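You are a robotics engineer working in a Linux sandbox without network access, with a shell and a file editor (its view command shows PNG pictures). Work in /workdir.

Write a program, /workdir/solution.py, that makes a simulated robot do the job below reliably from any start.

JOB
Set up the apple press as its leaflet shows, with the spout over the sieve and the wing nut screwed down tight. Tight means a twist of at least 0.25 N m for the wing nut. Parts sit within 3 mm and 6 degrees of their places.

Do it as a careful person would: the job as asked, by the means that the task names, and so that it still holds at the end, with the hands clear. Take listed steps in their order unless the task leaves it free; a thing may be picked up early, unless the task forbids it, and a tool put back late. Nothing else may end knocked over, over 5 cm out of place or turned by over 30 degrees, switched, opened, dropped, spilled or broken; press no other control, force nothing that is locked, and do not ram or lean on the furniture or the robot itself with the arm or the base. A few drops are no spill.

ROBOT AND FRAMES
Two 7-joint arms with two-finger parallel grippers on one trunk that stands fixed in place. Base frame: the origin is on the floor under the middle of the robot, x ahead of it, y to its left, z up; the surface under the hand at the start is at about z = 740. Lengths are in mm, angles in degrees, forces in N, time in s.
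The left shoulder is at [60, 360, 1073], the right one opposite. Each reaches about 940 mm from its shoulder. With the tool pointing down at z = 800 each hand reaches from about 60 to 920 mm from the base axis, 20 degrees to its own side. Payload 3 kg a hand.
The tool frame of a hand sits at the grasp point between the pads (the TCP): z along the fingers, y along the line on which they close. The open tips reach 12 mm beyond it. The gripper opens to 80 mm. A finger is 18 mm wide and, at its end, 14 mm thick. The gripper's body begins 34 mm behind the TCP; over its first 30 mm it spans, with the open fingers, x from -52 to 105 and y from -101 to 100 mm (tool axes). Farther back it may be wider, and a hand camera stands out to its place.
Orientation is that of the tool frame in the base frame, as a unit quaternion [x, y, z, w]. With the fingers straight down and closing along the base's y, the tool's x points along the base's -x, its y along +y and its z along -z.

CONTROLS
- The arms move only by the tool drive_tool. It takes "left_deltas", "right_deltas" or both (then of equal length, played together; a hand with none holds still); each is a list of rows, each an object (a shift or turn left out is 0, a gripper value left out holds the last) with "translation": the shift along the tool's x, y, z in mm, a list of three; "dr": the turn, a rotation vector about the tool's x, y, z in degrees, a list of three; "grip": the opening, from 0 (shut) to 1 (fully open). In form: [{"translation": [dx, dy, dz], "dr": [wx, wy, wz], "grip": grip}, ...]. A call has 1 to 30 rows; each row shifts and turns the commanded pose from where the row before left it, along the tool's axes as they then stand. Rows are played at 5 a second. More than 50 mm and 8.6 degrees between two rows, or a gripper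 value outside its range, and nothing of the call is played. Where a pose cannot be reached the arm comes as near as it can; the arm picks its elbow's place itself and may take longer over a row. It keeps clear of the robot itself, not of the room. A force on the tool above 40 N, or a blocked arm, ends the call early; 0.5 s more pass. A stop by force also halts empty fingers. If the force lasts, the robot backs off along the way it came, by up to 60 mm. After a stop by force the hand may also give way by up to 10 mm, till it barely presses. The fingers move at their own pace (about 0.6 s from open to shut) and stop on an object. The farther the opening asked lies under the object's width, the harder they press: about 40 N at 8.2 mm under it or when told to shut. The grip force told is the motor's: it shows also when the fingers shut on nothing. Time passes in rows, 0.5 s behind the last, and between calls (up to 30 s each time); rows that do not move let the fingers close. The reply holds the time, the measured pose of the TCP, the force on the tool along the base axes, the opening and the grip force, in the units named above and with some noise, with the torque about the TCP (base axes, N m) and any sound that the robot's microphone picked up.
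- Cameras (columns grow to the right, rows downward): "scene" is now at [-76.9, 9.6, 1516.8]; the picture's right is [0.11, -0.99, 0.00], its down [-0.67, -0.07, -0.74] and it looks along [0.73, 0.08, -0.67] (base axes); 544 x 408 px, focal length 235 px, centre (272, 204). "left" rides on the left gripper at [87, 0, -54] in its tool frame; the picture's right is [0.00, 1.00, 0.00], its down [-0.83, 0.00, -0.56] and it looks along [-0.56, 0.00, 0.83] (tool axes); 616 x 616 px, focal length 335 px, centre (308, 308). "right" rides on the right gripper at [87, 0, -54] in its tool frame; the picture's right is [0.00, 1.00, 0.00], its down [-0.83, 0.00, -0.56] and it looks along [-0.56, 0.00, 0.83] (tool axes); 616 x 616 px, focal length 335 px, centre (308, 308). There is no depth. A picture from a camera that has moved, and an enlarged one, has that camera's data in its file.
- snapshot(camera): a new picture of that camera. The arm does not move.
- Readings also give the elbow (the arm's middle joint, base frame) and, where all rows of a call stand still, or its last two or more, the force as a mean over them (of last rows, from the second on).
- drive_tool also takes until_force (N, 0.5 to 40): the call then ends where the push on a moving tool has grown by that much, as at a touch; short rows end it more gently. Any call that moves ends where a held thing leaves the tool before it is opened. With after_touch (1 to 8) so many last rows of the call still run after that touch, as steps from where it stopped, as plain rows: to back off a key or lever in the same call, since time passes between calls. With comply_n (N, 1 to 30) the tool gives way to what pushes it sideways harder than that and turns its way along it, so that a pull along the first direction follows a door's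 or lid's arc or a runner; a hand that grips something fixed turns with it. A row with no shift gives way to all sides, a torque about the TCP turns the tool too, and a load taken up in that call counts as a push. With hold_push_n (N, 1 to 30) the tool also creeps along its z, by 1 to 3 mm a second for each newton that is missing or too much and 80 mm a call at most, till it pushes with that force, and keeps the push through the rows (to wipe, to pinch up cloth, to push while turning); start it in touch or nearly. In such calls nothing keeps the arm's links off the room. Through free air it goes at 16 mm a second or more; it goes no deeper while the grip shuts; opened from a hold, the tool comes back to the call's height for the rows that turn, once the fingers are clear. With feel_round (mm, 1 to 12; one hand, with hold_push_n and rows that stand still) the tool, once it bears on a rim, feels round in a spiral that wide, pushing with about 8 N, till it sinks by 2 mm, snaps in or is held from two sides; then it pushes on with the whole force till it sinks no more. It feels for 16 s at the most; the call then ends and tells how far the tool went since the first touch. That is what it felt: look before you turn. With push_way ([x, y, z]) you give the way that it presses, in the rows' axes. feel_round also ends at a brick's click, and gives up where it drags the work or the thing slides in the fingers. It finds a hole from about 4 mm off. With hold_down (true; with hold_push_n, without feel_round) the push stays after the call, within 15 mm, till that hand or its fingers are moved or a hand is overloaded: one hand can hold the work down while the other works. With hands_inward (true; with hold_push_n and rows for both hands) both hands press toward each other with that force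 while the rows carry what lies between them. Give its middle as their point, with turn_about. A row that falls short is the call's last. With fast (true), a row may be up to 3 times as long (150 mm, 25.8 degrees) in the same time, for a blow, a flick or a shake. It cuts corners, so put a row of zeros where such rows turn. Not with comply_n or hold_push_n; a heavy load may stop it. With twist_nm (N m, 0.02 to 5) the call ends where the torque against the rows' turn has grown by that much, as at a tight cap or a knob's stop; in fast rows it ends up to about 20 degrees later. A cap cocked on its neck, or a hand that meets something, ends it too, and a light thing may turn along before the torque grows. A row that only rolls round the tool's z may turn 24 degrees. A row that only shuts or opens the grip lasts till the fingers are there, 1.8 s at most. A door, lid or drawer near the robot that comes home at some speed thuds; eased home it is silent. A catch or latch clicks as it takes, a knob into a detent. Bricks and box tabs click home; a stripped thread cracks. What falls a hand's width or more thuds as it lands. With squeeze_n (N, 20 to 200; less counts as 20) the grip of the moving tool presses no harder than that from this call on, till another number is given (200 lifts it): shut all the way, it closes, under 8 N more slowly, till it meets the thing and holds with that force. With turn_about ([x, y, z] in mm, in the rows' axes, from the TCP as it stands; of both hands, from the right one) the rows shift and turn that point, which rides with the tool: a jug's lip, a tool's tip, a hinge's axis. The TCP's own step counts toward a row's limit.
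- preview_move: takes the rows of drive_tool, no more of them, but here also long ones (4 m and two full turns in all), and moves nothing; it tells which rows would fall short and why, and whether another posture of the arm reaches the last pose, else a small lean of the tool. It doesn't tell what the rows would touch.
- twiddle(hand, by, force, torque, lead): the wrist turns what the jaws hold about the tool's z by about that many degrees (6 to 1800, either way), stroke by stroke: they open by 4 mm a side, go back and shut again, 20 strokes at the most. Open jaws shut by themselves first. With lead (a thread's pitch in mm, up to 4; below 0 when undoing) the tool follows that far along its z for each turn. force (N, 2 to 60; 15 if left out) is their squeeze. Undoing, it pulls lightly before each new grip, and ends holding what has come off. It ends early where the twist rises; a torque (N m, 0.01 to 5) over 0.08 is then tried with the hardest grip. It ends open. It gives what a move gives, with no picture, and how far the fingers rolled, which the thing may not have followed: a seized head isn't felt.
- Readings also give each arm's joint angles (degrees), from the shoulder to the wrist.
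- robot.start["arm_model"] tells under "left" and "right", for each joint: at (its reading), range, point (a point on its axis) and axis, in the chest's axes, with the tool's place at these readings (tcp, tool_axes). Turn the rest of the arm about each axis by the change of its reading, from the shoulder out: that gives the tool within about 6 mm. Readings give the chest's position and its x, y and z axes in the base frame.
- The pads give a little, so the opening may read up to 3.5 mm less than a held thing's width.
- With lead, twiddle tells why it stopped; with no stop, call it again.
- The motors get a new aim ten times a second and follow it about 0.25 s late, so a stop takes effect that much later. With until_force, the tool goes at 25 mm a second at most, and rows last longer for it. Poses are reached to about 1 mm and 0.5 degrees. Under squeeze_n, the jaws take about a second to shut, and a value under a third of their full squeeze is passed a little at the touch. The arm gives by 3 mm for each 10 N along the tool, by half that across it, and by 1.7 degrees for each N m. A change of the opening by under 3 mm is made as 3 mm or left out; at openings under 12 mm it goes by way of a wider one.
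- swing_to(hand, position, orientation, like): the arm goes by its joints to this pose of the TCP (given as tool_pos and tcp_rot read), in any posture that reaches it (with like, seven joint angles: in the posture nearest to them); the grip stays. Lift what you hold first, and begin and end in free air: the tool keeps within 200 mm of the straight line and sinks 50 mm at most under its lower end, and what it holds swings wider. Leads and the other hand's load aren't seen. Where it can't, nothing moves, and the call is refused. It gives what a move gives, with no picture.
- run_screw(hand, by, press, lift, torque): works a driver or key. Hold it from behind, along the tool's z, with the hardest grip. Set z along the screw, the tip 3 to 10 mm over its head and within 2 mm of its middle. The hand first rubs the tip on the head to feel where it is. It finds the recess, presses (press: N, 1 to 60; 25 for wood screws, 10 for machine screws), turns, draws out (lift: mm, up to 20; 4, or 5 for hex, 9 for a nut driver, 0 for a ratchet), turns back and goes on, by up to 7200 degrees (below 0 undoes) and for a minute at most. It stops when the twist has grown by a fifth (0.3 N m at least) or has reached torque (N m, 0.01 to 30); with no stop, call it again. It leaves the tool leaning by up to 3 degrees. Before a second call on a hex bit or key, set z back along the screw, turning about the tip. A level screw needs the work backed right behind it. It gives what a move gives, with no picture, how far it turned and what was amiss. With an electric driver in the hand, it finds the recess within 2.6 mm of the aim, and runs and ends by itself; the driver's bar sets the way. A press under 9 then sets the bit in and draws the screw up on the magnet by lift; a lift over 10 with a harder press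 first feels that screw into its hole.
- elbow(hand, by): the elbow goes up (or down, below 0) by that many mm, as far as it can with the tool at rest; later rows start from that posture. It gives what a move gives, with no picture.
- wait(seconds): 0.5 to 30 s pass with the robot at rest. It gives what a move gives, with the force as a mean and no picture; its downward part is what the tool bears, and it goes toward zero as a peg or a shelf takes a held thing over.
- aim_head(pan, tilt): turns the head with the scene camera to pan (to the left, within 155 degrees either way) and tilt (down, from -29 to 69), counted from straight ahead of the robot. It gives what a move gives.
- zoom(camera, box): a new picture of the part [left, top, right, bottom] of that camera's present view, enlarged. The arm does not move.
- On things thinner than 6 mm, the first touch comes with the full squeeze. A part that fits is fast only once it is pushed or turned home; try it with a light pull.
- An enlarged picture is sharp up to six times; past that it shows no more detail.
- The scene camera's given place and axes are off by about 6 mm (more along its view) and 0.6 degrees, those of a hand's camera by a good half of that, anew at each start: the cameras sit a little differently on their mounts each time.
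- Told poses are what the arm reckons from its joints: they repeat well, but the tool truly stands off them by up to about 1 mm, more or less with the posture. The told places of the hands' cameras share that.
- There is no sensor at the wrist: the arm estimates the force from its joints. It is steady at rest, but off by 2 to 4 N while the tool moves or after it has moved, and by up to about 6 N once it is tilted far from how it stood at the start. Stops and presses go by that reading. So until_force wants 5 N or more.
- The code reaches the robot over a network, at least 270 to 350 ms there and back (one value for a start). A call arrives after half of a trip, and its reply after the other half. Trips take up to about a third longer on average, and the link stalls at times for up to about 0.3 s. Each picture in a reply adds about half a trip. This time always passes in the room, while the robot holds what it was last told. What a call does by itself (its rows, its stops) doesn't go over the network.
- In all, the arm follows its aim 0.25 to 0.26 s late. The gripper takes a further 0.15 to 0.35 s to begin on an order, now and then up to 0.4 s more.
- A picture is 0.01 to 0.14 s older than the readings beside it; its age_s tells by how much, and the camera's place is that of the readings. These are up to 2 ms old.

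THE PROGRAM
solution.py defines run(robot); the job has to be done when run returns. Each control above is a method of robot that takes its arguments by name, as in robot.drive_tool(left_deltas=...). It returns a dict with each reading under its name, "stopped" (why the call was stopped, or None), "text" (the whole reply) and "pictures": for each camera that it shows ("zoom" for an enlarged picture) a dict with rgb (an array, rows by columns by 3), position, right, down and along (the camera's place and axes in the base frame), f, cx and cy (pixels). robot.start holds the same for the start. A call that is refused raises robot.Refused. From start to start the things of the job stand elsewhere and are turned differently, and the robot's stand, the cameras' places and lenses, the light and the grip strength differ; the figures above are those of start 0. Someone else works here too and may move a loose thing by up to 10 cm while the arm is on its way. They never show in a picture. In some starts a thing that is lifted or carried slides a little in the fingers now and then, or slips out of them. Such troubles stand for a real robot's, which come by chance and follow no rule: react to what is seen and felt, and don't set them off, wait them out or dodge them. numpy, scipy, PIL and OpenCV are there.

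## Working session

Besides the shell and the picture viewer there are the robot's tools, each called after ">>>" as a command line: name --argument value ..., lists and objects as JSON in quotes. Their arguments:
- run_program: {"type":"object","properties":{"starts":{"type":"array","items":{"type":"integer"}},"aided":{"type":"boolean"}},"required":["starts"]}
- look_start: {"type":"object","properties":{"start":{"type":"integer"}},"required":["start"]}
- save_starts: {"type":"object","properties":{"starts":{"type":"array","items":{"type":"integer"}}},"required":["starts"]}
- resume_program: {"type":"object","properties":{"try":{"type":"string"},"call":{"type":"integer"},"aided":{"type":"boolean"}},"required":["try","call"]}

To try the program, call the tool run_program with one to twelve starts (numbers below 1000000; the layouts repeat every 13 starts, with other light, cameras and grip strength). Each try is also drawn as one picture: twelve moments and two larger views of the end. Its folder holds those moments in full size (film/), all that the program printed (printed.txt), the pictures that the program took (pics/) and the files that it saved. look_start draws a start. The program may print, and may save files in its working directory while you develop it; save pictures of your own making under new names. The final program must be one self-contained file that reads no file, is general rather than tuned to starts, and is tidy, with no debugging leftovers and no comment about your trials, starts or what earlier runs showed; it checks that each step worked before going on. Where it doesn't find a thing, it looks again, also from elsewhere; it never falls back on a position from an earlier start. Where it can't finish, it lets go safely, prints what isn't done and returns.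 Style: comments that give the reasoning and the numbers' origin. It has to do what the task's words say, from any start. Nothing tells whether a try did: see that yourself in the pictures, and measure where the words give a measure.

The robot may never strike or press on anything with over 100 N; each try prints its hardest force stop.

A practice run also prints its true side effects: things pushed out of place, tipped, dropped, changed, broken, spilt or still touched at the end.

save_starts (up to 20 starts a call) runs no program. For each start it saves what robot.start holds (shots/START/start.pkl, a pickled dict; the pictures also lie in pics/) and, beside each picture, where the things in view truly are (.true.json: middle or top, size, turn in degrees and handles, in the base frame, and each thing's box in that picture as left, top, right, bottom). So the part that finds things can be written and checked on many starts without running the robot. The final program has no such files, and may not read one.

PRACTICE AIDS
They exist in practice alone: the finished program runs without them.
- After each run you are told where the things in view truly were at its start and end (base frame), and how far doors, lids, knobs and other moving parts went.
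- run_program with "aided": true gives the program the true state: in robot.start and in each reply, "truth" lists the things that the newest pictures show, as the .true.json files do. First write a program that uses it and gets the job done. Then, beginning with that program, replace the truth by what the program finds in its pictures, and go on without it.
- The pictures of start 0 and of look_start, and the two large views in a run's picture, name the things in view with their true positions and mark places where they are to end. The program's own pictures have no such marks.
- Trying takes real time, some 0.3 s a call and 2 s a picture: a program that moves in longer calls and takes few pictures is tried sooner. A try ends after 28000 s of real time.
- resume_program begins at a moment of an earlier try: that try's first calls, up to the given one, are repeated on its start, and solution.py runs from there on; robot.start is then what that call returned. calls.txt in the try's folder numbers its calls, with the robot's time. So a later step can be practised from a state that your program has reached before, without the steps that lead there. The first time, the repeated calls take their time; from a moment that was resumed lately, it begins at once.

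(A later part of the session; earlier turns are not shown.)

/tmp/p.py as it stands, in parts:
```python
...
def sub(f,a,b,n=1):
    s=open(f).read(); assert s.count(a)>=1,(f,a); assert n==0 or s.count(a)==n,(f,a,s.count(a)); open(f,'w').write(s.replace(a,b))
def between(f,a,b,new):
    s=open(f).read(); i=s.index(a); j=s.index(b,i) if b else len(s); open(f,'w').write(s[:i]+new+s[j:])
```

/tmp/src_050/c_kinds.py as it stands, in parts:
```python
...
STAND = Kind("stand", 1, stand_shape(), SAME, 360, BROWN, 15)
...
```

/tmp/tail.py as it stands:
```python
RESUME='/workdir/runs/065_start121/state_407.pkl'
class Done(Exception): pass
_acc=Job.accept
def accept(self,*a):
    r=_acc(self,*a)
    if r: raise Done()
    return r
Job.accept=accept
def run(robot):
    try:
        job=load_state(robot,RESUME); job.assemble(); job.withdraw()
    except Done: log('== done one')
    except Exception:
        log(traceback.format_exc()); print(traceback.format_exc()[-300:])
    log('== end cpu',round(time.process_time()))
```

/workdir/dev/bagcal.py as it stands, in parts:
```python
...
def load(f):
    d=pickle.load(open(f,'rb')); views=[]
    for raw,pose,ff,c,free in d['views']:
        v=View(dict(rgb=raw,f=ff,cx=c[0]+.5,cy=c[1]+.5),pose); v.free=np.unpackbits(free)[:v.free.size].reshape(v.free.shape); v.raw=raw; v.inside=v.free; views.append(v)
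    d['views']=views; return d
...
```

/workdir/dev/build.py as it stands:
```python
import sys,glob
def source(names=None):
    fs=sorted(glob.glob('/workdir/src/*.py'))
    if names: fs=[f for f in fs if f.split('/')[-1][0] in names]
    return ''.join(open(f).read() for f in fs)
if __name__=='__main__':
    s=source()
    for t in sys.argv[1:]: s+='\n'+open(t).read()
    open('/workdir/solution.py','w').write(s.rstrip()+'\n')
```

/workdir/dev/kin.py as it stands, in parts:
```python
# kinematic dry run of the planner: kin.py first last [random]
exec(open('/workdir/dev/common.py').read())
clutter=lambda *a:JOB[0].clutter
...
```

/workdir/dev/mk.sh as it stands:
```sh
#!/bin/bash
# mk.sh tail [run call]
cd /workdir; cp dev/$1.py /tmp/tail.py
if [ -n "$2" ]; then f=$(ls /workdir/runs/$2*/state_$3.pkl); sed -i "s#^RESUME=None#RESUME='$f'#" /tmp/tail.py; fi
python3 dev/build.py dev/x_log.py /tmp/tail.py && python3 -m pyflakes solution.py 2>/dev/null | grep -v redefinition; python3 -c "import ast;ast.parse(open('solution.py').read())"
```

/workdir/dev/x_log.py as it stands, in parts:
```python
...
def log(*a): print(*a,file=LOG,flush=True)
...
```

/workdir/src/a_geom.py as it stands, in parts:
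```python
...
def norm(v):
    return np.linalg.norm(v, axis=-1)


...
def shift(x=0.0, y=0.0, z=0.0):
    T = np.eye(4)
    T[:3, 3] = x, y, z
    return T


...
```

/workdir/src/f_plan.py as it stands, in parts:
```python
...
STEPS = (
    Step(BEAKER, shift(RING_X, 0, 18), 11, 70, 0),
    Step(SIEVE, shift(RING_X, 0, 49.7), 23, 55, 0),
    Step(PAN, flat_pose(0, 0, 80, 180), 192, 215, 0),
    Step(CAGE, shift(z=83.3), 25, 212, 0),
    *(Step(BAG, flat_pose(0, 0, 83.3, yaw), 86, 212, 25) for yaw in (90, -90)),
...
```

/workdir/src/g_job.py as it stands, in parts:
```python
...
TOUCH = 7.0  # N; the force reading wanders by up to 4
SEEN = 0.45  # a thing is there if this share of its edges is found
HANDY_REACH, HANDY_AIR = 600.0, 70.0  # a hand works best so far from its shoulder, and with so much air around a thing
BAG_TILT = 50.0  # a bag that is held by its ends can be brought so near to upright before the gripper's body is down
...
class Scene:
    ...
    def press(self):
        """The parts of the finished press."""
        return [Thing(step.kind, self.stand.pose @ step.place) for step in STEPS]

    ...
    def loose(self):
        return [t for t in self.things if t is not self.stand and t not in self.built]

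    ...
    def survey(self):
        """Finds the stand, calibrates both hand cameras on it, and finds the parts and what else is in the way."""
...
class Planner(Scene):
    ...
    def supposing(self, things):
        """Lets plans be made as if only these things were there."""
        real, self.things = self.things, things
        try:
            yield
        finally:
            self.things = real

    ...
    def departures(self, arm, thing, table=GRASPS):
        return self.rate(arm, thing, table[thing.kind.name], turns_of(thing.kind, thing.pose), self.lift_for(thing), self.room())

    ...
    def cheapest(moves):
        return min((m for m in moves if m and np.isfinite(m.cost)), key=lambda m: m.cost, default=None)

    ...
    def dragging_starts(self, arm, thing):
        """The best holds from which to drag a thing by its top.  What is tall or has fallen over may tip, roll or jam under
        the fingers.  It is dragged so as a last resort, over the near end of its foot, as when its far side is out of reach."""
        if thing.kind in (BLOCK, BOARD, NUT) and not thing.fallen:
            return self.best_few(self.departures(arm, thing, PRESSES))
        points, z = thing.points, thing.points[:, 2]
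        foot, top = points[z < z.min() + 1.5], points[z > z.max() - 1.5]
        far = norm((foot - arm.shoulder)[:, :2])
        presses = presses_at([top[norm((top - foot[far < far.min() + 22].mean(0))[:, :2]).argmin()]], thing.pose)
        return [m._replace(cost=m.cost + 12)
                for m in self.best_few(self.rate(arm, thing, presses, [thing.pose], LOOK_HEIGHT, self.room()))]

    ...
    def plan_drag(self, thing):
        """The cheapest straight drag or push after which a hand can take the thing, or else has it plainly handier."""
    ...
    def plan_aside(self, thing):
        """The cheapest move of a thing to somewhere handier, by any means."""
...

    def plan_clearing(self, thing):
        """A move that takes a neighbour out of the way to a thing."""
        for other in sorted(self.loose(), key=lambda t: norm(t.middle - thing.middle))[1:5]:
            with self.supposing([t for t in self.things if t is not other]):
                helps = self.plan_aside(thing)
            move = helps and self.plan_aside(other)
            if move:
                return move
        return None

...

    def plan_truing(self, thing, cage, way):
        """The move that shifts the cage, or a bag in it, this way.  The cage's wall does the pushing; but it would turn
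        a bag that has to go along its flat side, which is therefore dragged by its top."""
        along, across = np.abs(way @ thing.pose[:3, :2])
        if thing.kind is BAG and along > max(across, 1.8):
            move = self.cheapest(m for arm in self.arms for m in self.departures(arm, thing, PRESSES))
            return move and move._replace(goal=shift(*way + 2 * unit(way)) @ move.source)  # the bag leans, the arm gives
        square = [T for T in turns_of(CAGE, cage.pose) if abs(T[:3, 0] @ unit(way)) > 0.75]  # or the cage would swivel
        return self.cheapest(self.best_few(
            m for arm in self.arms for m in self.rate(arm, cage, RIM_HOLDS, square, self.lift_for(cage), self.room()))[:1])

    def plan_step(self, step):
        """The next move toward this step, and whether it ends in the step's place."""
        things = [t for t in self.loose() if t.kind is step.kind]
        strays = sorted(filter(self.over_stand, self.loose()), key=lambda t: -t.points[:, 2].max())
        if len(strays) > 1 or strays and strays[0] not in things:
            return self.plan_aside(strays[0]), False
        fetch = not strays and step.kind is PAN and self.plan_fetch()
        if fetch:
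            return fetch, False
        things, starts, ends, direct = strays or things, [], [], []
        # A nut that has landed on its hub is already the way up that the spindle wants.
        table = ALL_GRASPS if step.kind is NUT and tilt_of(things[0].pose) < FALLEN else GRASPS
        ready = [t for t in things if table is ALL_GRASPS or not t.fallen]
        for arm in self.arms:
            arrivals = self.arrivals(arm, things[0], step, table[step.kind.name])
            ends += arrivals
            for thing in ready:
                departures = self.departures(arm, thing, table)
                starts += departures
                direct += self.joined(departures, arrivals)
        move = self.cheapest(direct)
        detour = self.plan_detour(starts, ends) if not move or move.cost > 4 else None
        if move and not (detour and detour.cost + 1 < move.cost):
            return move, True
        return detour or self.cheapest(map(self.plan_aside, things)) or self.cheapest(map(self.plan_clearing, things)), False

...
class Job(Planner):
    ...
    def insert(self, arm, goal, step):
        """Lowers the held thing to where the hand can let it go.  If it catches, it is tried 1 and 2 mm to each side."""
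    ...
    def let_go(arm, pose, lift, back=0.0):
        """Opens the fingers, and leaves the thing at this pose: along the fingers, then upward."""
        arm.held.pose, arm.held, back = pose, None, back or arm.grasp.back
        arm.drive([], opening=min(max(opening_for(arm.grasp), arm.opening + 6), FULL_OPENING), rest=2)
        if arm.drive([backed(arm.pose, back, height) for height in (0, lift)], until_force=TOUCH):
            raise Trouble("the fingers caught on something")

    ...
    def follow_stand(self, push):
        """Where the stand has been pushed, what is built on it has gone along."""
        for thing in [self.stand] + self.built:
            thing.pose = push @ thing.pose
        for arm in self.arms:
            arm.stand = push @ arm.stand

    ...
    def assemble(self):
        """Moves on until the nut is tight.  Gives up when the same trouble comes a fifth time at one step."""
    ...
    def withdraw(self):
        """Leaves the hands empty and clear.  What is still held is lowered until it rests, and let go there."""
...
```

```bash
cd /workdir; sed -n 1,18p runs/067_start121/log.txt | cut -c1-210; grep -n "== drag\|!! confirm\|== take\|TROUBLE" runs/067_start121/log.txt | cut -c1-200 | head -5; grep -n "def board_shape" -A14 src/b_shapes.py
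```

```text
STATE 407
== drag half-moon board right gNone cost=16.9 from [ 983.13 -368.95  772.26] yaw -135 to [ 902.22 -310.18  772.26] yaw -135 cpu=6
 408 t=1095 drive l n=30  p=[428.9, 489.1, 1111.2] F=[-0.2, 0.0, -0.7] M=[0.04, -0.15, 0.08] o=22.6 g=0.1 q7=-29.0 q=[-42.3, -31.5, 20.1]  
     err [-1.1 -0.9  1.2 -0.1  0.   0.1]
 409 t=1096 swing l n=0 {'hand': 'left', 'position': [428.9, 489.1, 1111.2], 'orientation': [-0.001, 1.0, -0.001, 0.0], 'like': [-22.396329123109606, -29.428492272300776, 2.6894483296301823, 141.88283347626756,
 410 t=1101 drive r n=19  p=[946.2, -363.9, 884.3] F=[2.1, 0.1, -2.4] M=[-0.16, 0.04, -0.11] o=0.0 g=19.9 q7=-52.3 q=[-2.3, 67.3, 6.6]  
     err [ 0.1  0.1 -0.1 -0.1  0.1 -0.2]
 411 snapshot right 
     fit board share=0.71 d=[-0.52 -1.38 -0.   -0.    0.   -1.32] at=[ 983.1  -368.32  772.25] yaw=-139.1 tilt=179.6
 412 t=1106 drive r n=3 {'until_force': 7.0} p=[946.3, -361.0, 799.5] F=[1.6, 0.4, -3.0] M=[-0.29, -0.08, -0.05] o=0.0 g=20.5 q7=-49.6 q=[0.6, 83.3, 4.0]  
     err [-0.3 -0.5  1.1  0.  -0.2  0.2]
 413 t=1107 drive r n=1 {'until_force': 7.0} p=[945.5, -364.1, 792.1] F=[1.7, -0.5, -2.0] M=[-0.17, 0.05, -0.02] o=0.0 g=19.5 q7=-52.6 q=[0.9, 86.9, 4.0] STOP stopped in row 1 (right hand): the force on the too
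 414 t=1110 drive r n=13 {'hold_push_n': 6, 'push_way': [-0.34475315995699285, 0.595115055871123, 0.7259361741745469]} p=[866.4, -305.1, 773.4] F=[6.3, -2.0, 8.5] M=[-0.07, 0.78, 0.13] o=0.0 g=20.4 q7=-24.5 q=[
     err [  1.8   0.2 -18.7   0.2   1.    0.3]
 415 t=1112 drive r n=6  p=[863.7, -304.1, 857.3] F=[2.2, 0.4, -0.4] M=[-0.12, 0.2, -0.04] o=0.0 g=20.6 q7=-28.0 q=[8.8, 52.1, -4.5]  
     err [-2.7  1.  -6.1 -0.3 -0.8 -0.3]
 416 snapshot right 
     fit board share=0.11 d=[ 0.57  0.25  0.    0.   -0.   -0.08] at=[ 925.78 -326.66  772.26] yaw=-137.8 tilt=179.6
2:== drag half-moon board right gNone cost=16.9 from [ 983.13 -368.95  772.26] yaw -135 to [ 902.22 -310.18  772.26] yaw -135 cpu=6
52:!! confirm half-moon board (array([ 956.68, -343.41,  758.97]), 133, array([ 0.01, -0.73, -0.68])) truth ([957.0, -343.0, 758.0], 133)
54:TROUBLE advance no hand can get at a half-moon board
112:TROUBLE advance no hand can get at a half-moon board
167:TROUBLE advance no hand can get at a half-moon board
83:def board_shape():
84-    """Half a round, bulging along y, with a batten on top."""
85-    s = Shape().tube(7.5, 53.8, 0, 14, 1, 179, 8).slab(rectangle(-34, 34, 21.2, 37.3), 10, 32, 1.8, bottom=False)
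86-    s.circle(53.8, 13.7, start=5, end=175).circle(53.8, 0, up=-1, start=5, end=175, step=5)
87-    s.circle(7.1, 13.7, out=-1, start=20, end=160, step=2)
88-    for sign in (1, -1):
89-        s.line((sign * 9, 0.9, 13.7), (sign * 53, 0.9, 13.7), EZ, -EY).line((sign * 9, 1.2, 0), (sign * 53, 1.2, 0), -EZ, -EY)
90-    return s
91-
92-
93-def block_shape():
94-    return Shape().slab(rectangle(-42, 42, -10, 10), 0, 20, 1.35, step=2.5)
95-
96-
97-def plate_shape():
```

```bash
cd /workdir/src; cat > /tmp/ed6.py <<'EOF'
import sys; sys.path.insert(0,'/workdir/dev')
from p import *
f='g_job.py'
between(f,'    def plan_clearing(self, thing):','    def plan_truing(','''    def plan_freeing(self, thing):
        """Like plan_aside; but rather than a doubtful move of the thing, one of a neighbour that is in the way to it."""
        move = self.plan_aside(thing)
        cost = move.cost if move else np.inf
        for other in sorted(self.loose(), key=lambda t: norm(t.middle - thing.middle))[1:5] if cost > DOUBTFUL else ():
            with self.supposing([t for t in self.things if t is not other]):
                freed = self.plan_aside(thing)
            clearing = freed and freed.cost < cost - 5 and self.plan_aside(other)
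            if clearing:
                return clearing
        return move

    def plan_fetch(self):
        """An early move of a part that the hands could hardly get at past the press when its turn has come."""
        for thing in self.loose():
            last = max(k for k, step in enumerate(STEPS) if step.kind is thing.kind)
            with self.supposing([self.stand, thing] + self.press()[:last]):
                later = min(m.cost + m.grasp.cost for arm in self.arms for m in self.departures(arm, thing))
                drag = np.isinf(later) and self.plan_drag(thing)
            if np.isinf(later) and not (drag and drag.cost < DOUBTFUL):
                move = self.plan_freeing(thing)
            else:
                move = self.plan_aside(thing) if later > 4 else None
                move = move if move and move.cost < min(later - 1, DOUBTFUL) else None
            if move:
                return move
        return None

''')
sub(f,'''        return detour or self.cheapest(map(self.plan_aside, things)) or self.cheapest(map(self.plan_clearing, things)), False''','''        return detour or self.cheapest(map(self.plan_freeing, things)), False''')
sub(f,'''            return self.plan_aside(strays[0]), False''','''            return self.plan_freeing(strays[0]), False''')
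sub(f,'cost=m.cost + 12)','cost=m.cost + DOUBTFUL)')
sub(f,'''HANDY_REACH, HANDY_AIR =''','''DOUBTFUL = 12.0  # a move that costs more may well fail, or leave the thing no easier to take
HANDY_REACH, HANDY_AIR =''')
EOF
python3 /tmp/ed6.py;  awk 'length>130{print FILENAME": "FNR}' *.py; grep -n plan_clearing *.py ../dev/*.py | cut -c1-100; cd ../dev; export OMP_NUM_THREADS=1; (timeout 570 python3 kin.py 0 7 > /tmp/k1.txt 2>&1 &); timeout 570 python3 kin.py 7 13; sleep 30; cat /tmp/k1.txt
```

```text
7 L9 ok 41s rows 1198 noroute1 aside-pan@2:l2.1/0.0(9s) noroute1 aside-board@7:r1.7/0.1 
8 L11 ok 32s rows 1154 aside-bag@5:l1.9/0.3 
9 L5 ok 37s rows 1180 aside-board@7:r2.9/0.5 aside-nut@13:l2.1/0.2 
10 L4 ok 74s rows 1103 drag-block@11:r3.0/1.0(15s) 
11 L6 ok 86s rows 1206 aside-cage@2:l0.9/0.5(35s) drag-block@2:r4.3/0.5(22s) 
12 L8 ok 34s rows 1154 
0 L0 ok 125s rows 1323 aside-cage@2:r0.9/0.5(39s) drag-block@2:r3.9/0.5(22s) aside-board@7:r2.7/0.5 drag-block@11:r2.8/0.5(12s) 
1 L1 ok 38s rows 1181 noroute1 aside-board@7:l1.7/0.5 noroute1 
2 L3 ok 34s rows 1134 aside-bag@5:l4.3/3.2 
3 L10 ok 38s rows 1252 aside-pan@2:l2.1/0.0 aside-bag@5:l5.1/3.2 
4 L12 ok 32s rows 1062 
5 L2 ok 34s rows 1111 
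```

```bash
cd /workdir; cat /tmp/k1.txt | tail -1; bash dev/mk.sh x_run; cd dev; export OMP_NUM_THREADS=1; (nohup timeout 3000 python3 kin.py 200 226 random > /tmp/k2.txt 2>&1 &)
```

```text
5 L2 ok 34s rows 1111 
```

>>> run_program --starts '[118,112]' --aided true

```text
start 118: the program ran to its end; ended at 1834 s after 714 calls; force stops 0; side effects: none; picture: runs/068_start118/film.png
truly, at the start (base frame, mm): press stand middle [580.0, 90.0, 873.0], turned -96.0 degrees; juice beaker middle [794.0, 202.0, 765.0], turned -84.0 degrees; juice sieve middle [496.0, 487.0, 753.0], turned 29.0 degrees; drip pan middle [645.0, 324.0, 751.0], turned -91.0 degrees; slatted cage middle [839.0, -210.0, 780.0], turned -39.0 degrees; apple pulp bag middle [623.0, 565.0, 776.0], turned -42.0 degrees; half-moon board middle [593.0, -390.0, 756.0], turned -63.0 degrees; apple pulp bag middle [803.0, 570.0, 776.0], turned -120.0 degrees; half-moon board middle [797.0, 91.0, 756.0], turned -14.0 degrees; pressing block middle [494.0, -323.0, 750.0], turned -95.0 degrees; pressing block middle [534.0, -109.0, 750.0], turned -27.0 degrees; pressing block middle [604.0, -188.0, 750.0], turned 92.0 degrees; pressing block middle [689.0, -96.0, 750.0], turned 50.0 degrees; pressure plate middle [485.0, -204.0, 750.0], turned 6.0 degrees; wing nut middle [475.0, 273.0, 755.0], turned -128.0 degrees
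truly, at the end (base frame, mm): press stand middle [580.0, 90.0, 873.0], turned -96.0 degrees; juice beaker middle [508.0, 98.0, 783.0], turned -76.0 degrees; juice sieve middle [509.0, 98.0, 803.0], turned -112.0 degrees; drip pan middle [598.0, 88.0, 831.0], turned -96.0 degrees; slatted cage middle [610.0, 87.0, 863.0], turned 120.0 degrees; apple pulp bag middle [584.0, 88.0, 859.0], turned 84.0 degrees; half-moon board middle [583.0, 89.0, 911.0], turned 84.0 degrees; apple pulp bag middle [637.0, 84.0, 859.0], turned -97.0 degrees; half-moon board middle [637.0, 84.0, 911.0], turned -96.0 degrees; pressing block middle [588.0, 89.0, 957.0], turned -97.0 degrees; pressing block middle [614.0, 109.0, 937.0], turned 174.0 degrees; pressing block middle [608.0, 63.0, 937.0], turned 173.0 degrees; pressing block middle [634.0, 84.0, 957.0], turned 83.0 degrees; pressure plate middle [610.0, 86.0, 977.0], turned 33.0 degrees; wing nut middle [610.0, 87.0, 1007.0], turned 172.0 degrees
Looking again: a pulp bag slipped out of the fingers.
Looking again: the fingers caught on something.
Looking again: a pressure plate slipped out of the fingers.
Looking again: a pressure plate slipped out of the fingers.
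The press is set up and the nut is tight.

start 112: the program ran to its end; ended at 1354 s after 533 calls; force stops 0; side effects: none; picture: runs/068_start112/film.png
truly, at the start (base frame, mm): press stand middle [619.0, 42.0, 873.0], turned -91.0 degrees; juice beaker middle [621.0, 210.0, 765.0], turned -100.0 degrees; juice sieve middle [530.0, 240.0, 753.0], turned 0.0 degrees; drip pan middle [837.0, 258.0, 751.0], turned 78.0 degrees; slatted cage middle [850.0, -63.0, 780.0], turned -73.0 degrees; apple pulp bag middle [674.0, 330.0, 776.0], turned -108.0 degrees; half-moon board middle [687.0, -252.0, 756.0], turned -94.0 degrees; apple pulp bag middle [871.0, 443.0, 776.0], turned 109.0 degrees; half-moon board middle [877.0, -290.0, 756.0], turned 126.0 degrees; pressing block middle [571.0, -106.0, 750.0], turned -90.0 degrees; pressing block middle [593.0, -480.0, 750.0], turned 63.0 degrees; pressing block middle [590.0, -366.0, 750.0], turned 81.0 degrees; pressing block middle [547.0, -223.0, 750.0], turned 78.0 degrees; pressure plate middle [733.0, -458.0, 750.0], turned -62.0 degrees; wing nut middle [581.0, 504.0, 755.0], turned -2.0 degrees
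truly, at the end (base frame, mm): press stand middle [619.0, 42.0, 873.0], turned -91.0 degrees; juice beaker middle [546.0, 44.0, 783.0], turned -125.0 degrees; juice sieve middle [546.0, 43.0, 803.0], turned -31.0 degrees; drip pan middle [638.0, 41.0, 831.0], turned -92.0 degrees; slatted cage middle [650.0, 41.0, 863.0], turned -145.0 degrees; apple pulp bag middle [622.0, 43.0, 859.0], turned 88.0 degrees; half-moon board middle [622.0, 41.0, 911.0], turned 88.0 degrees; apple pulp bag middle [677.0, 41.0, 859.0], turned -91.0 degrees; half-moon board middle [676.0, 41.0, 911.0], turned -92.0 degrees; pressing block middle [672.0, 41.0, 957.0], turned -92.0 degrees; pressing block middle [650.0, 18.0, 937.0], turned 178.0 degrees; pressing block middle [626.0, 42.0, 957.0], turned 88.0 degrees; pressing block middle [650.0, 64.0, 937.0], turned 178.0 degrees; pressure plate middle [649.0, 40.0, 977.0], turned -33.0 degrees; wing nut middle [649.0, 41.0, 1007.0], turned -87.0 degrees
Looking again: the fingers did not close on a beaker as they should.
The press is set up and the nut is tight.
```

```bash
cd /workdir; for r in 068_start118 065_start129; do echo $r; grep -B14 "TROUBLE.*caught" runs/$r/log.txt | grep -v "err\|snapshot" | cut -c1-250 | sed 's/M=\[[^]]*\] //; s/q7=.*\] *STOP/STOP/; s/q7=.*//'; done; for r in 068_start112 065_start119 065_start127 065_start123; do echo $r; grep -B9 "TROUBLE.*did not close" runs/$r/log.txt | grep -v "err\|snapshot" | cut -c1-150 | sed 's/M=\[[^]]*\] //; s/q7=.*//'; grep -A60 "TROUBLE.*did not close" runs/$r/log.txt | grep -m1 "confirm" | cut -c1-150; done
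```

```text
068_start118
     fit board share=0.92 d=[-0.06  0.01  0.08  0.01  0.06 -0.04] at=[ 602.54   86.61 1034.58] yaw=84.2 tilt=0.5
     fit stand share=0.59 d=[-0.43  0.19  0.11  0.06 -0.29 -0.19] at=[609.81  86.09 740.17] yaw=-6.4 tilt=0.3
 262 t=692 drive r n=5 {'until_force': 7.0} p=[578.2, 89.4, 946.4] F=[-2.7, -0.5, -1.7] o=67.5 g=36.5 
== put [610.24  85.9  895.26] 83.8
     fit board share=0.91 d=[-0.12  0.02  0.04 -0.01 -0.07 -0.02] at=[609.74  85.73 915.65] yaw=83.7 tilt=0.2
 264 t=694 drive r n=2  p=[579.3, 89.1, 946.5] F=[-2.6, -2.4, -1.3] o=67.5 g=36.2 
 265 t=696 drive r n=1 {'until_force': 7.0} p=[579.1, 88.9, 925.6] F=[-0.6, 0.4, 2.3] o=67.5 g=36.1 STOP stopped in row 1 (right hand): the force on the tool changed by as muc 
 266 t=698 drive r n=2  p=[579.1, 88.8, 925.6] F=[-0.8, 0.5, 2.2] o=78.5 g=0.0 
 267 t=700 drive r n=5 {'until_force': 7.0} p=[578.6, 89.1, 946.2] F=[-1.7, 1.8, -3.3] o=78.5 g=0.1 STOP stopped in row 2 (right hand): the force on the tool changed by as muc 
TROUBLE advance the fingers caught on something
065_start129
     fit beaker share=0.77 d=[-0.16 -0.01  0.   -0.   -0.06 -0.  ] at=[713.49 -24.67 828.35] yaw=124.6 tilt=0.4
     fit beaker share=0.79 d=[-0.4   0.01  0.08 -0.02 -0.09 -0.02] at=[713.58 -24.78 828.15] yaw=124.6 tilt=0.4
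 123 t=344 drive r n=4 {'until_force': 7.0} p=[713.5, -25.9, 814.1] F=[0.5, 0.1, 2.0] o=55.4 g=43.6 
== put [713.18 -24.7  757.95] 124.5
     fit beaker share=0.78 d=[-0.09  0.    0.01 -0.   -0.04 -0.  ] at=[712.85 -24.82 769.11] yaw=124.6 tilt=0.1
     fit beaker share=0.78 d=[-0.22  0.01  0.06 -0.01 -0.06 -0.01] at=[712.9  -24.88 769.  ] yaw=124.6 tilt=0.1
 125 t=346 drive r n=2  p=[713.5, -25.8, 813.9] F=[0.6, 0.1, 1.8] o=55.4 g=43.3 
 126 t=348 drive r n=1 {'until_force': 7.0} p=[713.9, -25.6, 802.4] F=[0.5, 0.5, 3.2] o=55.4 g=43.7 STOP stopped in row 1 (right hand): the force on the tool changed by as muc 
 127 t=350 drive r n=2  p=[713.9, -25.6, 802.4] F=[0.3, 0.7, 2.9] o=66.4 g=0.1 
 128 t=352 drive r n=3 {'until_force': 7.0} p=[714.0, -25.7, 815.5] F=[0.9, 1.1, 1.5] o=66.3 g=0.1 STOP stopped in row 2 (right hand): the force on the tool changed by as muc 
TROUBLE advance the fingers caught on something
068_start112
     fit beaker share=0.86 d=[-0.22 -0.    0.   -0.   -0.   -0.  ] at=[621.6  210.57 739.96] yaw=120.0 tilt=0.0
  49 t=124 drive l n=3 {'until_force': 7.0} p=[621.6, 210.3, 791.1] F=[-1.4, 1.7, 1.2] o=66.0 g=0.1 
  50 t=124 drive l n=1 {'until_force': 7.0} p=[621.5, 210.3, 787.0] F=[-1.1, 2.0, 0.7] o=66.0 g=0.1 
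  51 t=126 drive l n=1  p=[621.4, 210.8, 787.1] F=[-1.0, 0.8, 1.1] o=0.0 g=28.8 
  52 t=128 drive l n=2  p=[621.4, 210.8, 787.1] F=[-1.1, 0.7, 1.1] o=65.7 g=0.1 
  53 t=133 drive l n=3 {'until_force': 7.0} p=[621.5, 211.0, 877.0] F=[0.3, 1.6, -0.7] o=65.7 g=0.1 
TROUBLE take the fingers did not close on a beaker as they should
!! confirm beaker (array([715.09, 208.07, 765.13]), 0, array([ 0., -0.,  1.])) truth ([714.0, 207.0, 765.0], 0)
065_start119
     fit beaker share=0.92 d=[ 0.14 -0.39  0.02  0.   -0.   -0.  ] at=[496.82 167.48 740.  ] yaw=-120.0 tilt=0.0
  50 t=136 drive r n=3 {'until_force': 7.0} p=[496.1, 166.7, 790.7] F=[-1.5, -1.4, -0.8] o=66.0 g=0.1 
  51 t=137 drive r n=1 {'until_force': 7.0} p=[497.2, 166.7, 787.1] F=[-0.1, -0.7, -2.1] o=66.0 g=0.0 
  52 t=139 drive r n=1  p=[497.1, 166.7, 787.1] F=[0.1, -0.7, -2.3] o=0.0 g=25.7 
  53 t=141 drive r n=2  p=[497.1, 166.6, 787.1] F=[0.1, -0.6, -2.2] o=66.0 g=0.0 
  54 t=146 drive r n=3 {'until_force': 7.0} p=[496.7, 166.7, 877.5] F=[-0.4, -1.5, -1.2] o=66.0 g=0.2 
TROUBLE take the fingers did not close on a beaker as they should
!! confirm beaker (array([575.11, 159.77, 765.13]), 0, array([ 0., -0.,  1.])) truth ([575.0, 159.0, 765.0], 0)
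065_start127
     fit sieve share=0.89 d=[ 0.75 -1.03  0.01 -0.   -0.   -0.  ] at=[543.06 290.79 740.03] yaw=120.0 tilt=0.0
  68 t=170 drive l n=3 {'until_force': 7.0} p=[543.1, 290.7, 776.2] F=[-0.7, 0.4, 0.8] o=68.6 g=0.0 
  69 t=171 drive l n=1 {'until_force': 7.0} p=[542.9, 290.7, 771.0] F=[-1.6, -0.4, 0.0] o=68.6 g=0.0 
  70 t=173 drive l n=1  p=[542.9, 290.7, 771.0] F=[-1.6, -0.6, 0.0] o=0.0 g=16.1 
  71 t=175 drive l n=2  p=[542.9, 290.7, 771.0] F=[-1.6, -0.5, 0.0] o=68.0 g=0.0 
  72 t=179 drive l n=3 {'until_force': 7.0} p=[543.2, 290.9, 861.0] F=[-1.8, -0.3, 0.6] o=68.0 g=0.0 
TROUBLE take the fingers did not close on a sieve as they should
!! confirm sieve (array([513.12, 383.83, 753.58]), 0, array([0., 0., 1.])) truth ([513.0, 383.0, 753.0], 0)
065_start123
     fit block share=0.91 d=[-0.54  1.29  0.    0.    0.    0.2 ] at=[ 620.12 -109.95  740.01] yaw=-68.7 tilt=0.0
 416 t=1114 drive r n=3 {'until_force': 7.0} p=[631.6, -140.8, 761.2] F=[-0.6, 1.3, 2.3] o=29.2 g=0.1 
 417 t=1116 drive r n=1 {'until_force': 7.0} p=[631.8, -141.0, 756.6] F=[-1.6, 0.1, 2.2] o=29.2 g=0.0 
 418 t=1117 drive r n=1  p=[631.8, -140.9, 756.8] F=[-1.9, -0.2, 2.4] o=0.0 g=28.0 
 419 t=1118 drive r n=2  p=[631.8, -140.9, 756.8] F=[-1.9, -0.1, 2.6] o=28.8 g=0.1 
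 420 t=1123 drive r n=3 {'until_force': 7.0} p=[631.3, -141.6, 847.2] F=[-0.3, 2.3, 0.7] o=28.8 g=0.0 
TROUBLE take the fingers did not close on a block as they should
!! confirm block (array([702.74, -73.34, 750.04]), 0, array([-0., -0.,  1.])) truth ([702.0, -74.0, 750.0], 0)
```

```bash
cd /workdir; python3 - <<'EOF'
import sys; sys.path.insert(0,'/workdir/dev')
from p import *
sub('src/g_job.py','''for height in (0, lift)], until_force=TOUCH):''','''for height in (0, lift)], until_force=2 * TOUCH):''')
EOF
cat > dev/x_stand.py <<'EOF'
RESUME=None
class Done(Exception): pass
_det=detect; FIRST=[1]
def detect(kind,*a,**k):
    r=_det(kind,*a,**k)
    if kind is STAND and FIRST and r: FIRST.pop(); return [shift(40,55)@r[0]]
    return r
_acc=Job.accept; RNG=np.random.default_rng(int(time.time()))
def accept(self,*a):
    r=_acc(self,*a)
    if r and len(self.built)==5: raise Done()
    if r and len(self.built) in (2,4): false(self)
    return r
def false(job):
    a=RNG.uniform(0,6.28); d=RNG.uniform(50,100); print('belief off by',round(d*np.cos(a)),round(d*np.sin(a)),'at',len(job.built)); job.follow_stand(shift(d*np.cos(a),d*np.sin(a)))
Job.accept=accept
def run(robot):
    try:
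        job=Job(robot); job.survey(); false(job); job.assemble()
    except Done: job.withdraw()
    except Exception:
        log(traceback.format_exc()); print(traceback.format_exc()[-300:])
EOF
bash dev/mk.sh x_stand; cat /tmp/k2.txt | cut -c1-220
```

```text
200 L2 ok 35s rows 1117 
201 L7 ok 97s rows 1323 aside-bag@5:l4.3/3.2 aside-board@7:r1.2/0.0 drag-block@11:l2.5/1.0(23s) 
202 L9 ok 90s rows 1186 drag-bag@2:l8.6/1.0(57s) aside-board@7:r1.2/0.1 
203 L11 ok 39s rows 1233 aside-board@7:r1.3/0.1 
204 L5 ok 31s rows 1187 aside-pan@2:l2.3/0.2 
205 L4 ok 29s rows 1119 
206 L6 ok 39s rows 1180 aside-block@2:l1.5/0.3(14s) 
207 L8 ok 30s rows 1207 aside-board@7:r2.1/0.3 
208 L0 ok 45s rows 1297 aside-block@2:l0.6/0.4(15s) aside-bag@5:l4.5/3.2 aside-board@6:r1.7/0.2 
209 L1 ok 31s rows 1172 aside-board@7:r2.9/0.5 
210 L3 ok 23s rows 1142 
211 L10 ok 34s rows 1083 
212 L12 ok 35s rows 1040 
213 L2 ok 35s rows 1225 aside-board@7:r2.2/0.5 
214 L7 ok 278s rows 1351 drag-block@2:r0.9/0.0(190s) aside-bag@5:l1.5/0.5 aside-board@7:r1.0/0.3 drag-block@11:r3.3/0.5(18s) 
215 L9 ok 29s rows 1129 
216 L11 ok 29s rows 1216 aside-board@7:r1.4/0.3 
217 L5 ok 30s rows 1110 
```

>>> run_program --starts '[130,133,135]' --aided true

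```text
start 130: the program ran to its end; ended at 2563 s after 874 calls; force stops 0; side effects: none; picture: runs/069_start130/film.png
truly, at the start (base frame, mm): press stand middle [657.0, 27.0, 873.0], turned -89.0 degrees; juice beaker middle [592.0, 168.0, 765.0], turned -175.0 degrees; juice sieve middle [576.0, 280.0, 753.0], turned -87.0 degrees; drip pan middle [747.0, 256.0, 751.0], turned 79.0 degrees; slatted cage middle [761.0, -158.0, 780.0], turned -16.0 degrees; apple pulp bag middle [638.0, 513.0, 776.0], turned -144.0 degrees; half-moon board middle [703.0, -326.0, 756.0], turned -89.0 degrees; apple pulp bag middle [833.0, 457.0, 776.0], turned -78.0 degrees; half-moon board middle [902.0, -286.0, 756.0], turned 115.0 degrees; pressing block middle [506.0, -28.0, 750.0], turned 89.0 degrees; pressing block middle [853.0, -28.0, 750.0], turned -32.0 degrees; pressing block middle [581.0, -236.0, 750.0], turned -11.0 degrees; pressing block middle [921.0, -165.0, 750.0], turned 107.0 degrees; pressure plate middle [615.0, -357.0, 750.0], turned 101.0 degrees; wing nut middle [520.0, 455.0, 755.0], turned 87.0 degrees
truly, at the end (base frame, mm): press stand middle [657.0, 27.0, 873.0], turned -89.0 degrees; juice beaker middle [585.0, 25.0, 783.0], turned -129.0 degrees; juice sieve middle [585.0, 25.0, 803.0], turned -70.0 degrees; drip pan middle [677.0, 27.0, 831.0], turned -89.0 degrees; slatted cage middle [688.0, 28.0, 863.0], turned 37.0 degrees; apple pulp bag middle [638.0, 513.0, 776.0], turned -144.0 degrees; half-moon board middle [698.0, -326.0, 756.0], turned -89.0 degrees; apple pulp bag middle [833.0, 457.0, 776.0], turned -78.0 degrees; half-moon board middle [902.0, -286.0, 756.0], turned 115.0 degrees; pressing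 block middle [506.0, -28.0, 750.0], turned 89.0 degrees; pressing block middle [853.0, -28.0, 750.0], turned -32.0 degrees; pressing block middle [579.0, -236.0, 750.0], turned -11.0 degrees; pressing block middle [885.0, -140.0, 750.0], turned 108.0 degrees; pressure plate middle [615.0, -357.0, 750.0], turned 101.0 degrees; wing nut middle [520.0, 455.0, 755.0], turned 87.0 degrees
belief off by 1 -80 at 0
Looking again: a cage slipped out of the fingers.
belief off by -47 -62 at 2
Looking again: no hand can get at a drip pan.
Looking again: a cage slipped out of the fingers.
belief off by -73 -60 at 4
Looking again: no hand can get at a pulp bag.
belief off by 87 21 at 4
Looking again: a cage was not where it had been.
Looking again: a drip pan was not found.
Looking again: a drip pan was not found.
Looking again: a drip pan was not found.
Looking again: a drip pan was not found.
, thing, thing.pose)
                ~~~~~~~~~~~^^^^^^^
  File "solution.py", line 2405, in g
    try: return f(self,*a,**k)
                ~^^^^^^^^^^^^^
  File "solution.py", line 1579, in search
    raise Trouble(f"a {thing.kind.name} was not found")
<run_path>.Trouble: a drip pan was not found

start 133: the program ran to its end; ended at 1176 s after 467 calls; force stops 1, the hardest at 45 N; side effects: none; picture: runs/069_start133/film.png
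truly, at the start (base frame, mm): press stand middle [625.0, 120.0, 873.0], turned 90.0 degrees; juice beaker middle [536.0, 307.0, 765.0], turned 79.0 degrees; juice sieve middle [540.0, 445.0, 753.0], turned -80.0 degrees; drip pan middle [698.0, 354.0, 751.0], turned -97.0 degrees; slatted cage middle [783.0, -52.0, 780.0], turned -93.0 degrees; apple pulp bag middle [736.0, 544.0, 776.0], turned -94.0 degrees; half-moon board middle [659.0, -282.0, 756.0], turned 3.0 degrees; apple pulp bag middle [923.0, 422.0, 776.0], turned -98.0 degrees; half-moon board middle [836.0, 156.0, 756.0], turned 29.0 degrees; pressing block middle [684.0, -194.0, 750.0], turned 54.0 degrees; pressing block middle [674.0, -86.0, 750.0], turned -113.0 degrees; pressing block middle [853.0, -183.0, 750.0], turned -44.0 degrees; pressing block middle [758.0, -363.0, 750.0], turned 8.0 degrees; pressure plate middle [577.0, -182.0, 750.0], turned -132.0 degrees; wing nut middle [646.0, 560.0, 755.0], turned 150.0 degrees
truly, at the end (base frame, mm): press stand middle [617.0, 129.0, 873.0], turned 96.0 degrees; juice beaker middle [690.0, 137.0, 783.0], turned 130.0 degrees; juice sieve middle [690.0, 138.0, 803.0], turned -58.0 degrees; drip pan middle [598.0, 130.0, 831.0], turned 117.0 degrees; slatted cage middle [589.0, 125.0, 863.0], turned -109.0 degrees; apple pulp bag middle [617.0, 129.0, 859.0], turned -81.0 degrees; half-moon board middle [659.0, -282.0, 756.0], turned 3.0 degrees; apple pulp bag middle [923.0, 422.0, 776.0], turned -98.0 degrees; half-moon board middle [836.0, 156.0, 756.0], turned 29.0 degrees; pressing block middle [684.0, -194.0, 750.0], turned 54.0 degrees; pressing block middle [674.0, -86.0, 750.0], turned -113.0 degrees; pressing block middle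 [853.0, -183.0, 750.0], turned -44.0 degrees; pressing block middle [758.0, -363.0, 750.0], turned 8.0 degrees; pressure plate middle [577.0, -182.0, 750.0], turned -132.0 degrees; wing nut middle [646.0, 560.0, 755.0], turned 150.0 degrees
belief off by 1 -80 at 0
Looking again: the stand was not where it had been.
belief off by -47 -62 at 2
Looking again: the left hand was stopped on its way: stopped in row 5 (left hand): the arm was blocked; the commanded pose is now the measured one.
Looking again: the fingers did not close on a cage as they should.
belief off by -73 -60 at 4
Looking again: the stand was not where it had been.
Looking again: the left hand was stopped on its way: stopped in row 22 (left hand): the force on the tool passed its limit at 45 N (the readings are from after the stop); the commanded pose is now the measured one.

start 135: the program ran to its end; ended at 947 s after 372 calls; force stops 0; side effects: none; picture: runs/069_start135/film.png
truly, at the start (base frame, mm): press stand middle [648.0, 49.0, 873.0], turned -105.0 degrees; juice beaker middle [560.0, 249.0, 765.0], turned -120.0 degrees; juice sieve middle [596.0, 529.0, 753.0], turned -169.0 degrees; drip pan middle [752.0, 266.0, 751.0], turned -90.0 degrees; slatted cage middle [879.0, -17.0, 780.0], turned 169.0 degrees; apple pulp bag middle [575.0, 361.0, 776.0], turned -117.0 degrees; half-moon board middle [903.0, -246.0, 756.0], turned -54.0 degrees; apple pulp bag middle [738.0, 452.0, 776.0], turned -29.0 degrees; half-moon board middle [751.0, -228.0, 756.0], turned 83.0 degrees; pressing block middle [652.0, -145.0, 750.0], turned -23.0 degrees; pressing block middle [624.0, -292.0, 750.0], turned 16.0 degrees; pressing block middle [543.0, -160.0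, 750.0], turned 20.0 degrees; pressing block middle [833.0, -386.0, 750.0], turned -114.0 degrees; pressure plate middle [611.0, -405.0, 750.0], turned -39.0 degrees; wing nut middle [880.0, 436.0, 755.0], turned 64.0 degrees
truly, at the end (base frame, mm): press stand middle [651.0, 51.0, 873.0], turned -107.0 degrees; juice beaker middle [582.0, 72.0, 783.0], turned -148.0 degrees; juice sieve middle [582.0, 72.0, 803.0], turned 160.0 degrees; drip pan middle [669.0, 45.0, 831.0], turned -107.0 degrees; slatted cage middle [681.0, 40.0, 863.0], turned -179.0 degrees; apple pulp bag middle [655.0, 50.0, 859.0], turned 73.0 degrees; half-moon board middle [903.0, -246.0, 756.0], turned -54.0 degrees; apple pulp bag middle [738.0, 452.0, 776.0], turned -29.0 degrees; half-moon board middle [751.0, -228.0, 756.0], turned 83.0 degrees; pressing block middle [652.0, -145.0, 750.0], turned -23.0 degrees; pressing block middle [624.0, -292.0, 750.0], turned 16.0 degrees; pressing block middle [543.0, -160.0, 750.0], turned 20.0 degrees; pressing block middle [833.0, -386.0, 750.0], turned -114.0 degrees; pressure plate middle [611.0, -405.0, 750.0], turned -39.0 degrees; wing nut middle [880.0, 436.0, 755.0], turned 64.0 degrees
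belief off by 1 -80 at 0
Looking again: the stand was not where it had been.
belief off by -47 -62 at 2
Looking again: the left hand was stopped on its way: stopped in row 8 (left hand): the force on the tool changed by as much as was asked; the commanded pose now lies on the row's line, as far along as the tool got.
belief off by -73 -60 at 4
Looking again: the stand was not where it had been.
```

```bash
cd /workdir; python3 - <<'EOF'
import glob,pickle,numpy as np
for run in sorted(glob.glob('/workdir/runs/0[3-6]*')):
    last=None
    for f in sorted(glob.glob(run+'/fits/*_truth.pkl')):
        t=[t for t in pickle.load(open(f,'rb')) if t['name']=='press stand']
        if not t: continue
        c=np.array(t[0]['centre'][:2])
        if last is not None and np.linalg.norm(c-last[0])>15: print(run.split('/')[-1],last[1],f[-14:-10],(c-last[0]).round())
        last=c,f[-14:-10]
EOF
grep -n "== \|TROUBLE\|STOP.*limit" runs/062_start112/log.txt | head -12 | cut -c1-200; grep -n "== \|TROUBLE\|!! " runs/069_start133/log.txt | sed -n 12,60p | cut -c1-170
```

```text
062_start112 0045 0048 [51. 37.]
065_start118 0019 0022 [-35. -70.]
74:== take beaker left g3 cost=0.1 from [621.55 210.67 739.96] yaw 120 to [547.13  44.13 758.23] yaw 134 cpu=14
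75:  46 t=110 drive l n=14  p=[694.6, 137.3, 968.0] F=[-2.0, 1.1, 1.7] M=[-0.16, -0.06, -0.04] o=66.0 g=0.0 q7=-54.6 q=[-4.6, 31.2, 30.4] STOP stopped in row 10 (left hand): the force on the tool pass
76:TROUBLE take the left hand was stopped on its way: stopped in row 10 (left hand): the force on the tool passed its limit at 65 N (the readings are from after the stop); the commanded pose is now th
78:== recover
79:== search beaker
143:== inspect
166:== take beaker left g2 cost=0.1 from [621.48 210.64 740.13] yaw 115 to [598.55  80.35 758.01] yaw 134 cpu=23
187:== put [598.55  80.35 758.01] 134.4
202:== take sieve right g2 cost=0.0 from [530.92 240.04 740.01] yaw -90 to [596.98  80.4  789.53] yaw -121 cpu=26
224:== put [596.98  80.4  789.53] -120.6
239:== take drip pan left g52 cost=2.0 from [826.12 261.36 740.05] yaw -134 to [734.56 574.55 740.  ] yaw 30 cpu=30
247:TROUBLE take the fingers met something on their way to a drip pan
218:== inspect
238:!! clutter 8754 0
240:== take beaker left g5 cost=0.3 from [571.9  684.22 740.12] yaw -166 to [698.36 121.12 758.  ] yaw -164 cpu=24
265:== put [698.36 121.12 758.  ] -164.4
281:== take sieve left g4 cost=0.2 from [539.64 446.51 740.03] yaw 180 to [698.36 121.12 789.7 ] yaw -164 cpu=26
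305:== put [698.36 121.12 789.7 ] -164.4
319:!! follow_stand [-47.18 -62.42   0.     0.     0.     0.  ]
321:== take drip pan left g27 cost=2.1 from [709.79 353.45 740.07] yaw 173 to [548.39  57.64 820.01] yaw 1 cpu=31
325:TROUBLE take the left hand was stopped on its way: stopped in row 5 (left hand): the arm was blocked; the commanded pose is now the measured one
327:== recover
328:== search drip pan
342:!! find_at drip pan (array([699.1 , 354.8 , 751.34]), 0)
360:!! confirm drip pan (array([698.89, 354.93, 751.23]), 0, array([-0., -0.,  1.])) truth ([698.0, 354.0, 751.0], 0)
361:!! verdict drip pan False [142.7 295.7 -80. ] 172.1 0.0
389:!! not there stand [578.39  57.95 873.  ]
391:!! follow_stand [47.25 62.68  0.03 -0.   -0.   -0.08]
392:== inspect
414:!! clutter 8828 0
416:== take drip pan left g26 cost=2.3 from [709.71 353.54 740.03] yaw 173 to [595.64 120.33 820.03] yaw 1 cpu=53
443:== put [595.64 120.33 820.03] 0.5
472:== take cage left g2 cost=1.6 from [783.54 -51.32 739.98] yaw 141 to [595.64 120.33 823.33] yaw -161 cpu=56
487:TROUBLE take the fingers did not close on a cage as they should
489:== recover
490:== search cage
508:!! find_at cage (array([871.12, -70.04, 780.01]), 0)
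529:!! confirm cage (array([871.23, -70.55, 780.1 ]), 0, array([-0.,  0.,  1.])) truth ([871.0, -71.0, 780.0], 0)
530:!! verdict cage False [-274.2  193.1  -83.2] -4.3 0.0
560:== inspect
583:!! clutter 8700 0
585:== take cage right g0 cost=1.6 from [871.23 -70.55 740.1 ] yaw -94 to [595.45 120.23 823.26] yaw -144 cpu=69
613:== put [595.45 120.23 823.26] -143.5
628:!! follow_stand [-73.24 -60.3    0.     0.     0.    -0.  ]
630:== take pulp bag left g42 cost=0.8 from [709.52 546.93 740.01] yaw -94 to [522.39  60.03 848.33] yaw -89 cpu=74
654:!! follow_stand [285.3   60.99  -0.03  -0.     0.   168.86]
656:!! not there stand [778.21 126.55 873.  ]
658:!! follow_stand [-207.18   14.77   -0.      0.     -0.   -167.67]
660:!! not there stand [630.5  136.68 873.  ]
662:!! follow_stand [ 143.83   11.33    0.      0.     -0.   -171.48]
664:!! not there stand [714.82 141.8  873.  ]
665:!! follow_stand [-221.95  -87.09    0.03   -0.      0.    170.28]
666:TROUBLE advance the stand was not where it had been
668:== recover
669:== lay_down
671:TROUBLE lay_down the left hand was stopped on its way: stopped in row 22 (left hand): the force on the tool passed its limit at 45 N (the readings are from after the 
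673:== recover
674:== lay_down
689:== search pulp bag
703:!! find_at pulp bag (array([625.86, 373.38, 776.04]), 0)
721:!! confirm pulp bag (array([625.71, 373.37, 776.09]), 0, array([0., 0., 1.])) truth ([626.0, 373.0, 776.0], 0)
```

```bash
cd /workdir; tail -8 /tmp/k2.txt | cut -c1-220; bash dev/mk.sh x_run
```

```text
218 L4 ok 62s rows 1165 drag-block@11:r4.5/1.0(13s) 
219 L6 ok 108s rows 1077 drag-block@11:r1.7/0.5(28s) 
220 L8 ok 32s rows 1115 aside-pan@2:l2.7/0.2 
221 L0 ok 145s rows 1434 aside-block@2:l2.0/0.4(28s) drag-block@2:r1.2/0.1(72s) aside-pan@2:l2.1/0.0 aside-board@7:r2.2/0.5 
222 L1 ok 74s rows 1194 drag-board@2:l2.2/0.5(38s) aside-board@7:l1.2/0.4 
223 L3 ok 209s rows 1181 drag-bag@2:l13.5/0.3(143s) drag-block@2:r2.1/0.5(31s) 
224 L10 ok 34s rows 1233 aside-pan@2:l2.4/0.0 
225 L12 ok 30s rows 1086 
```

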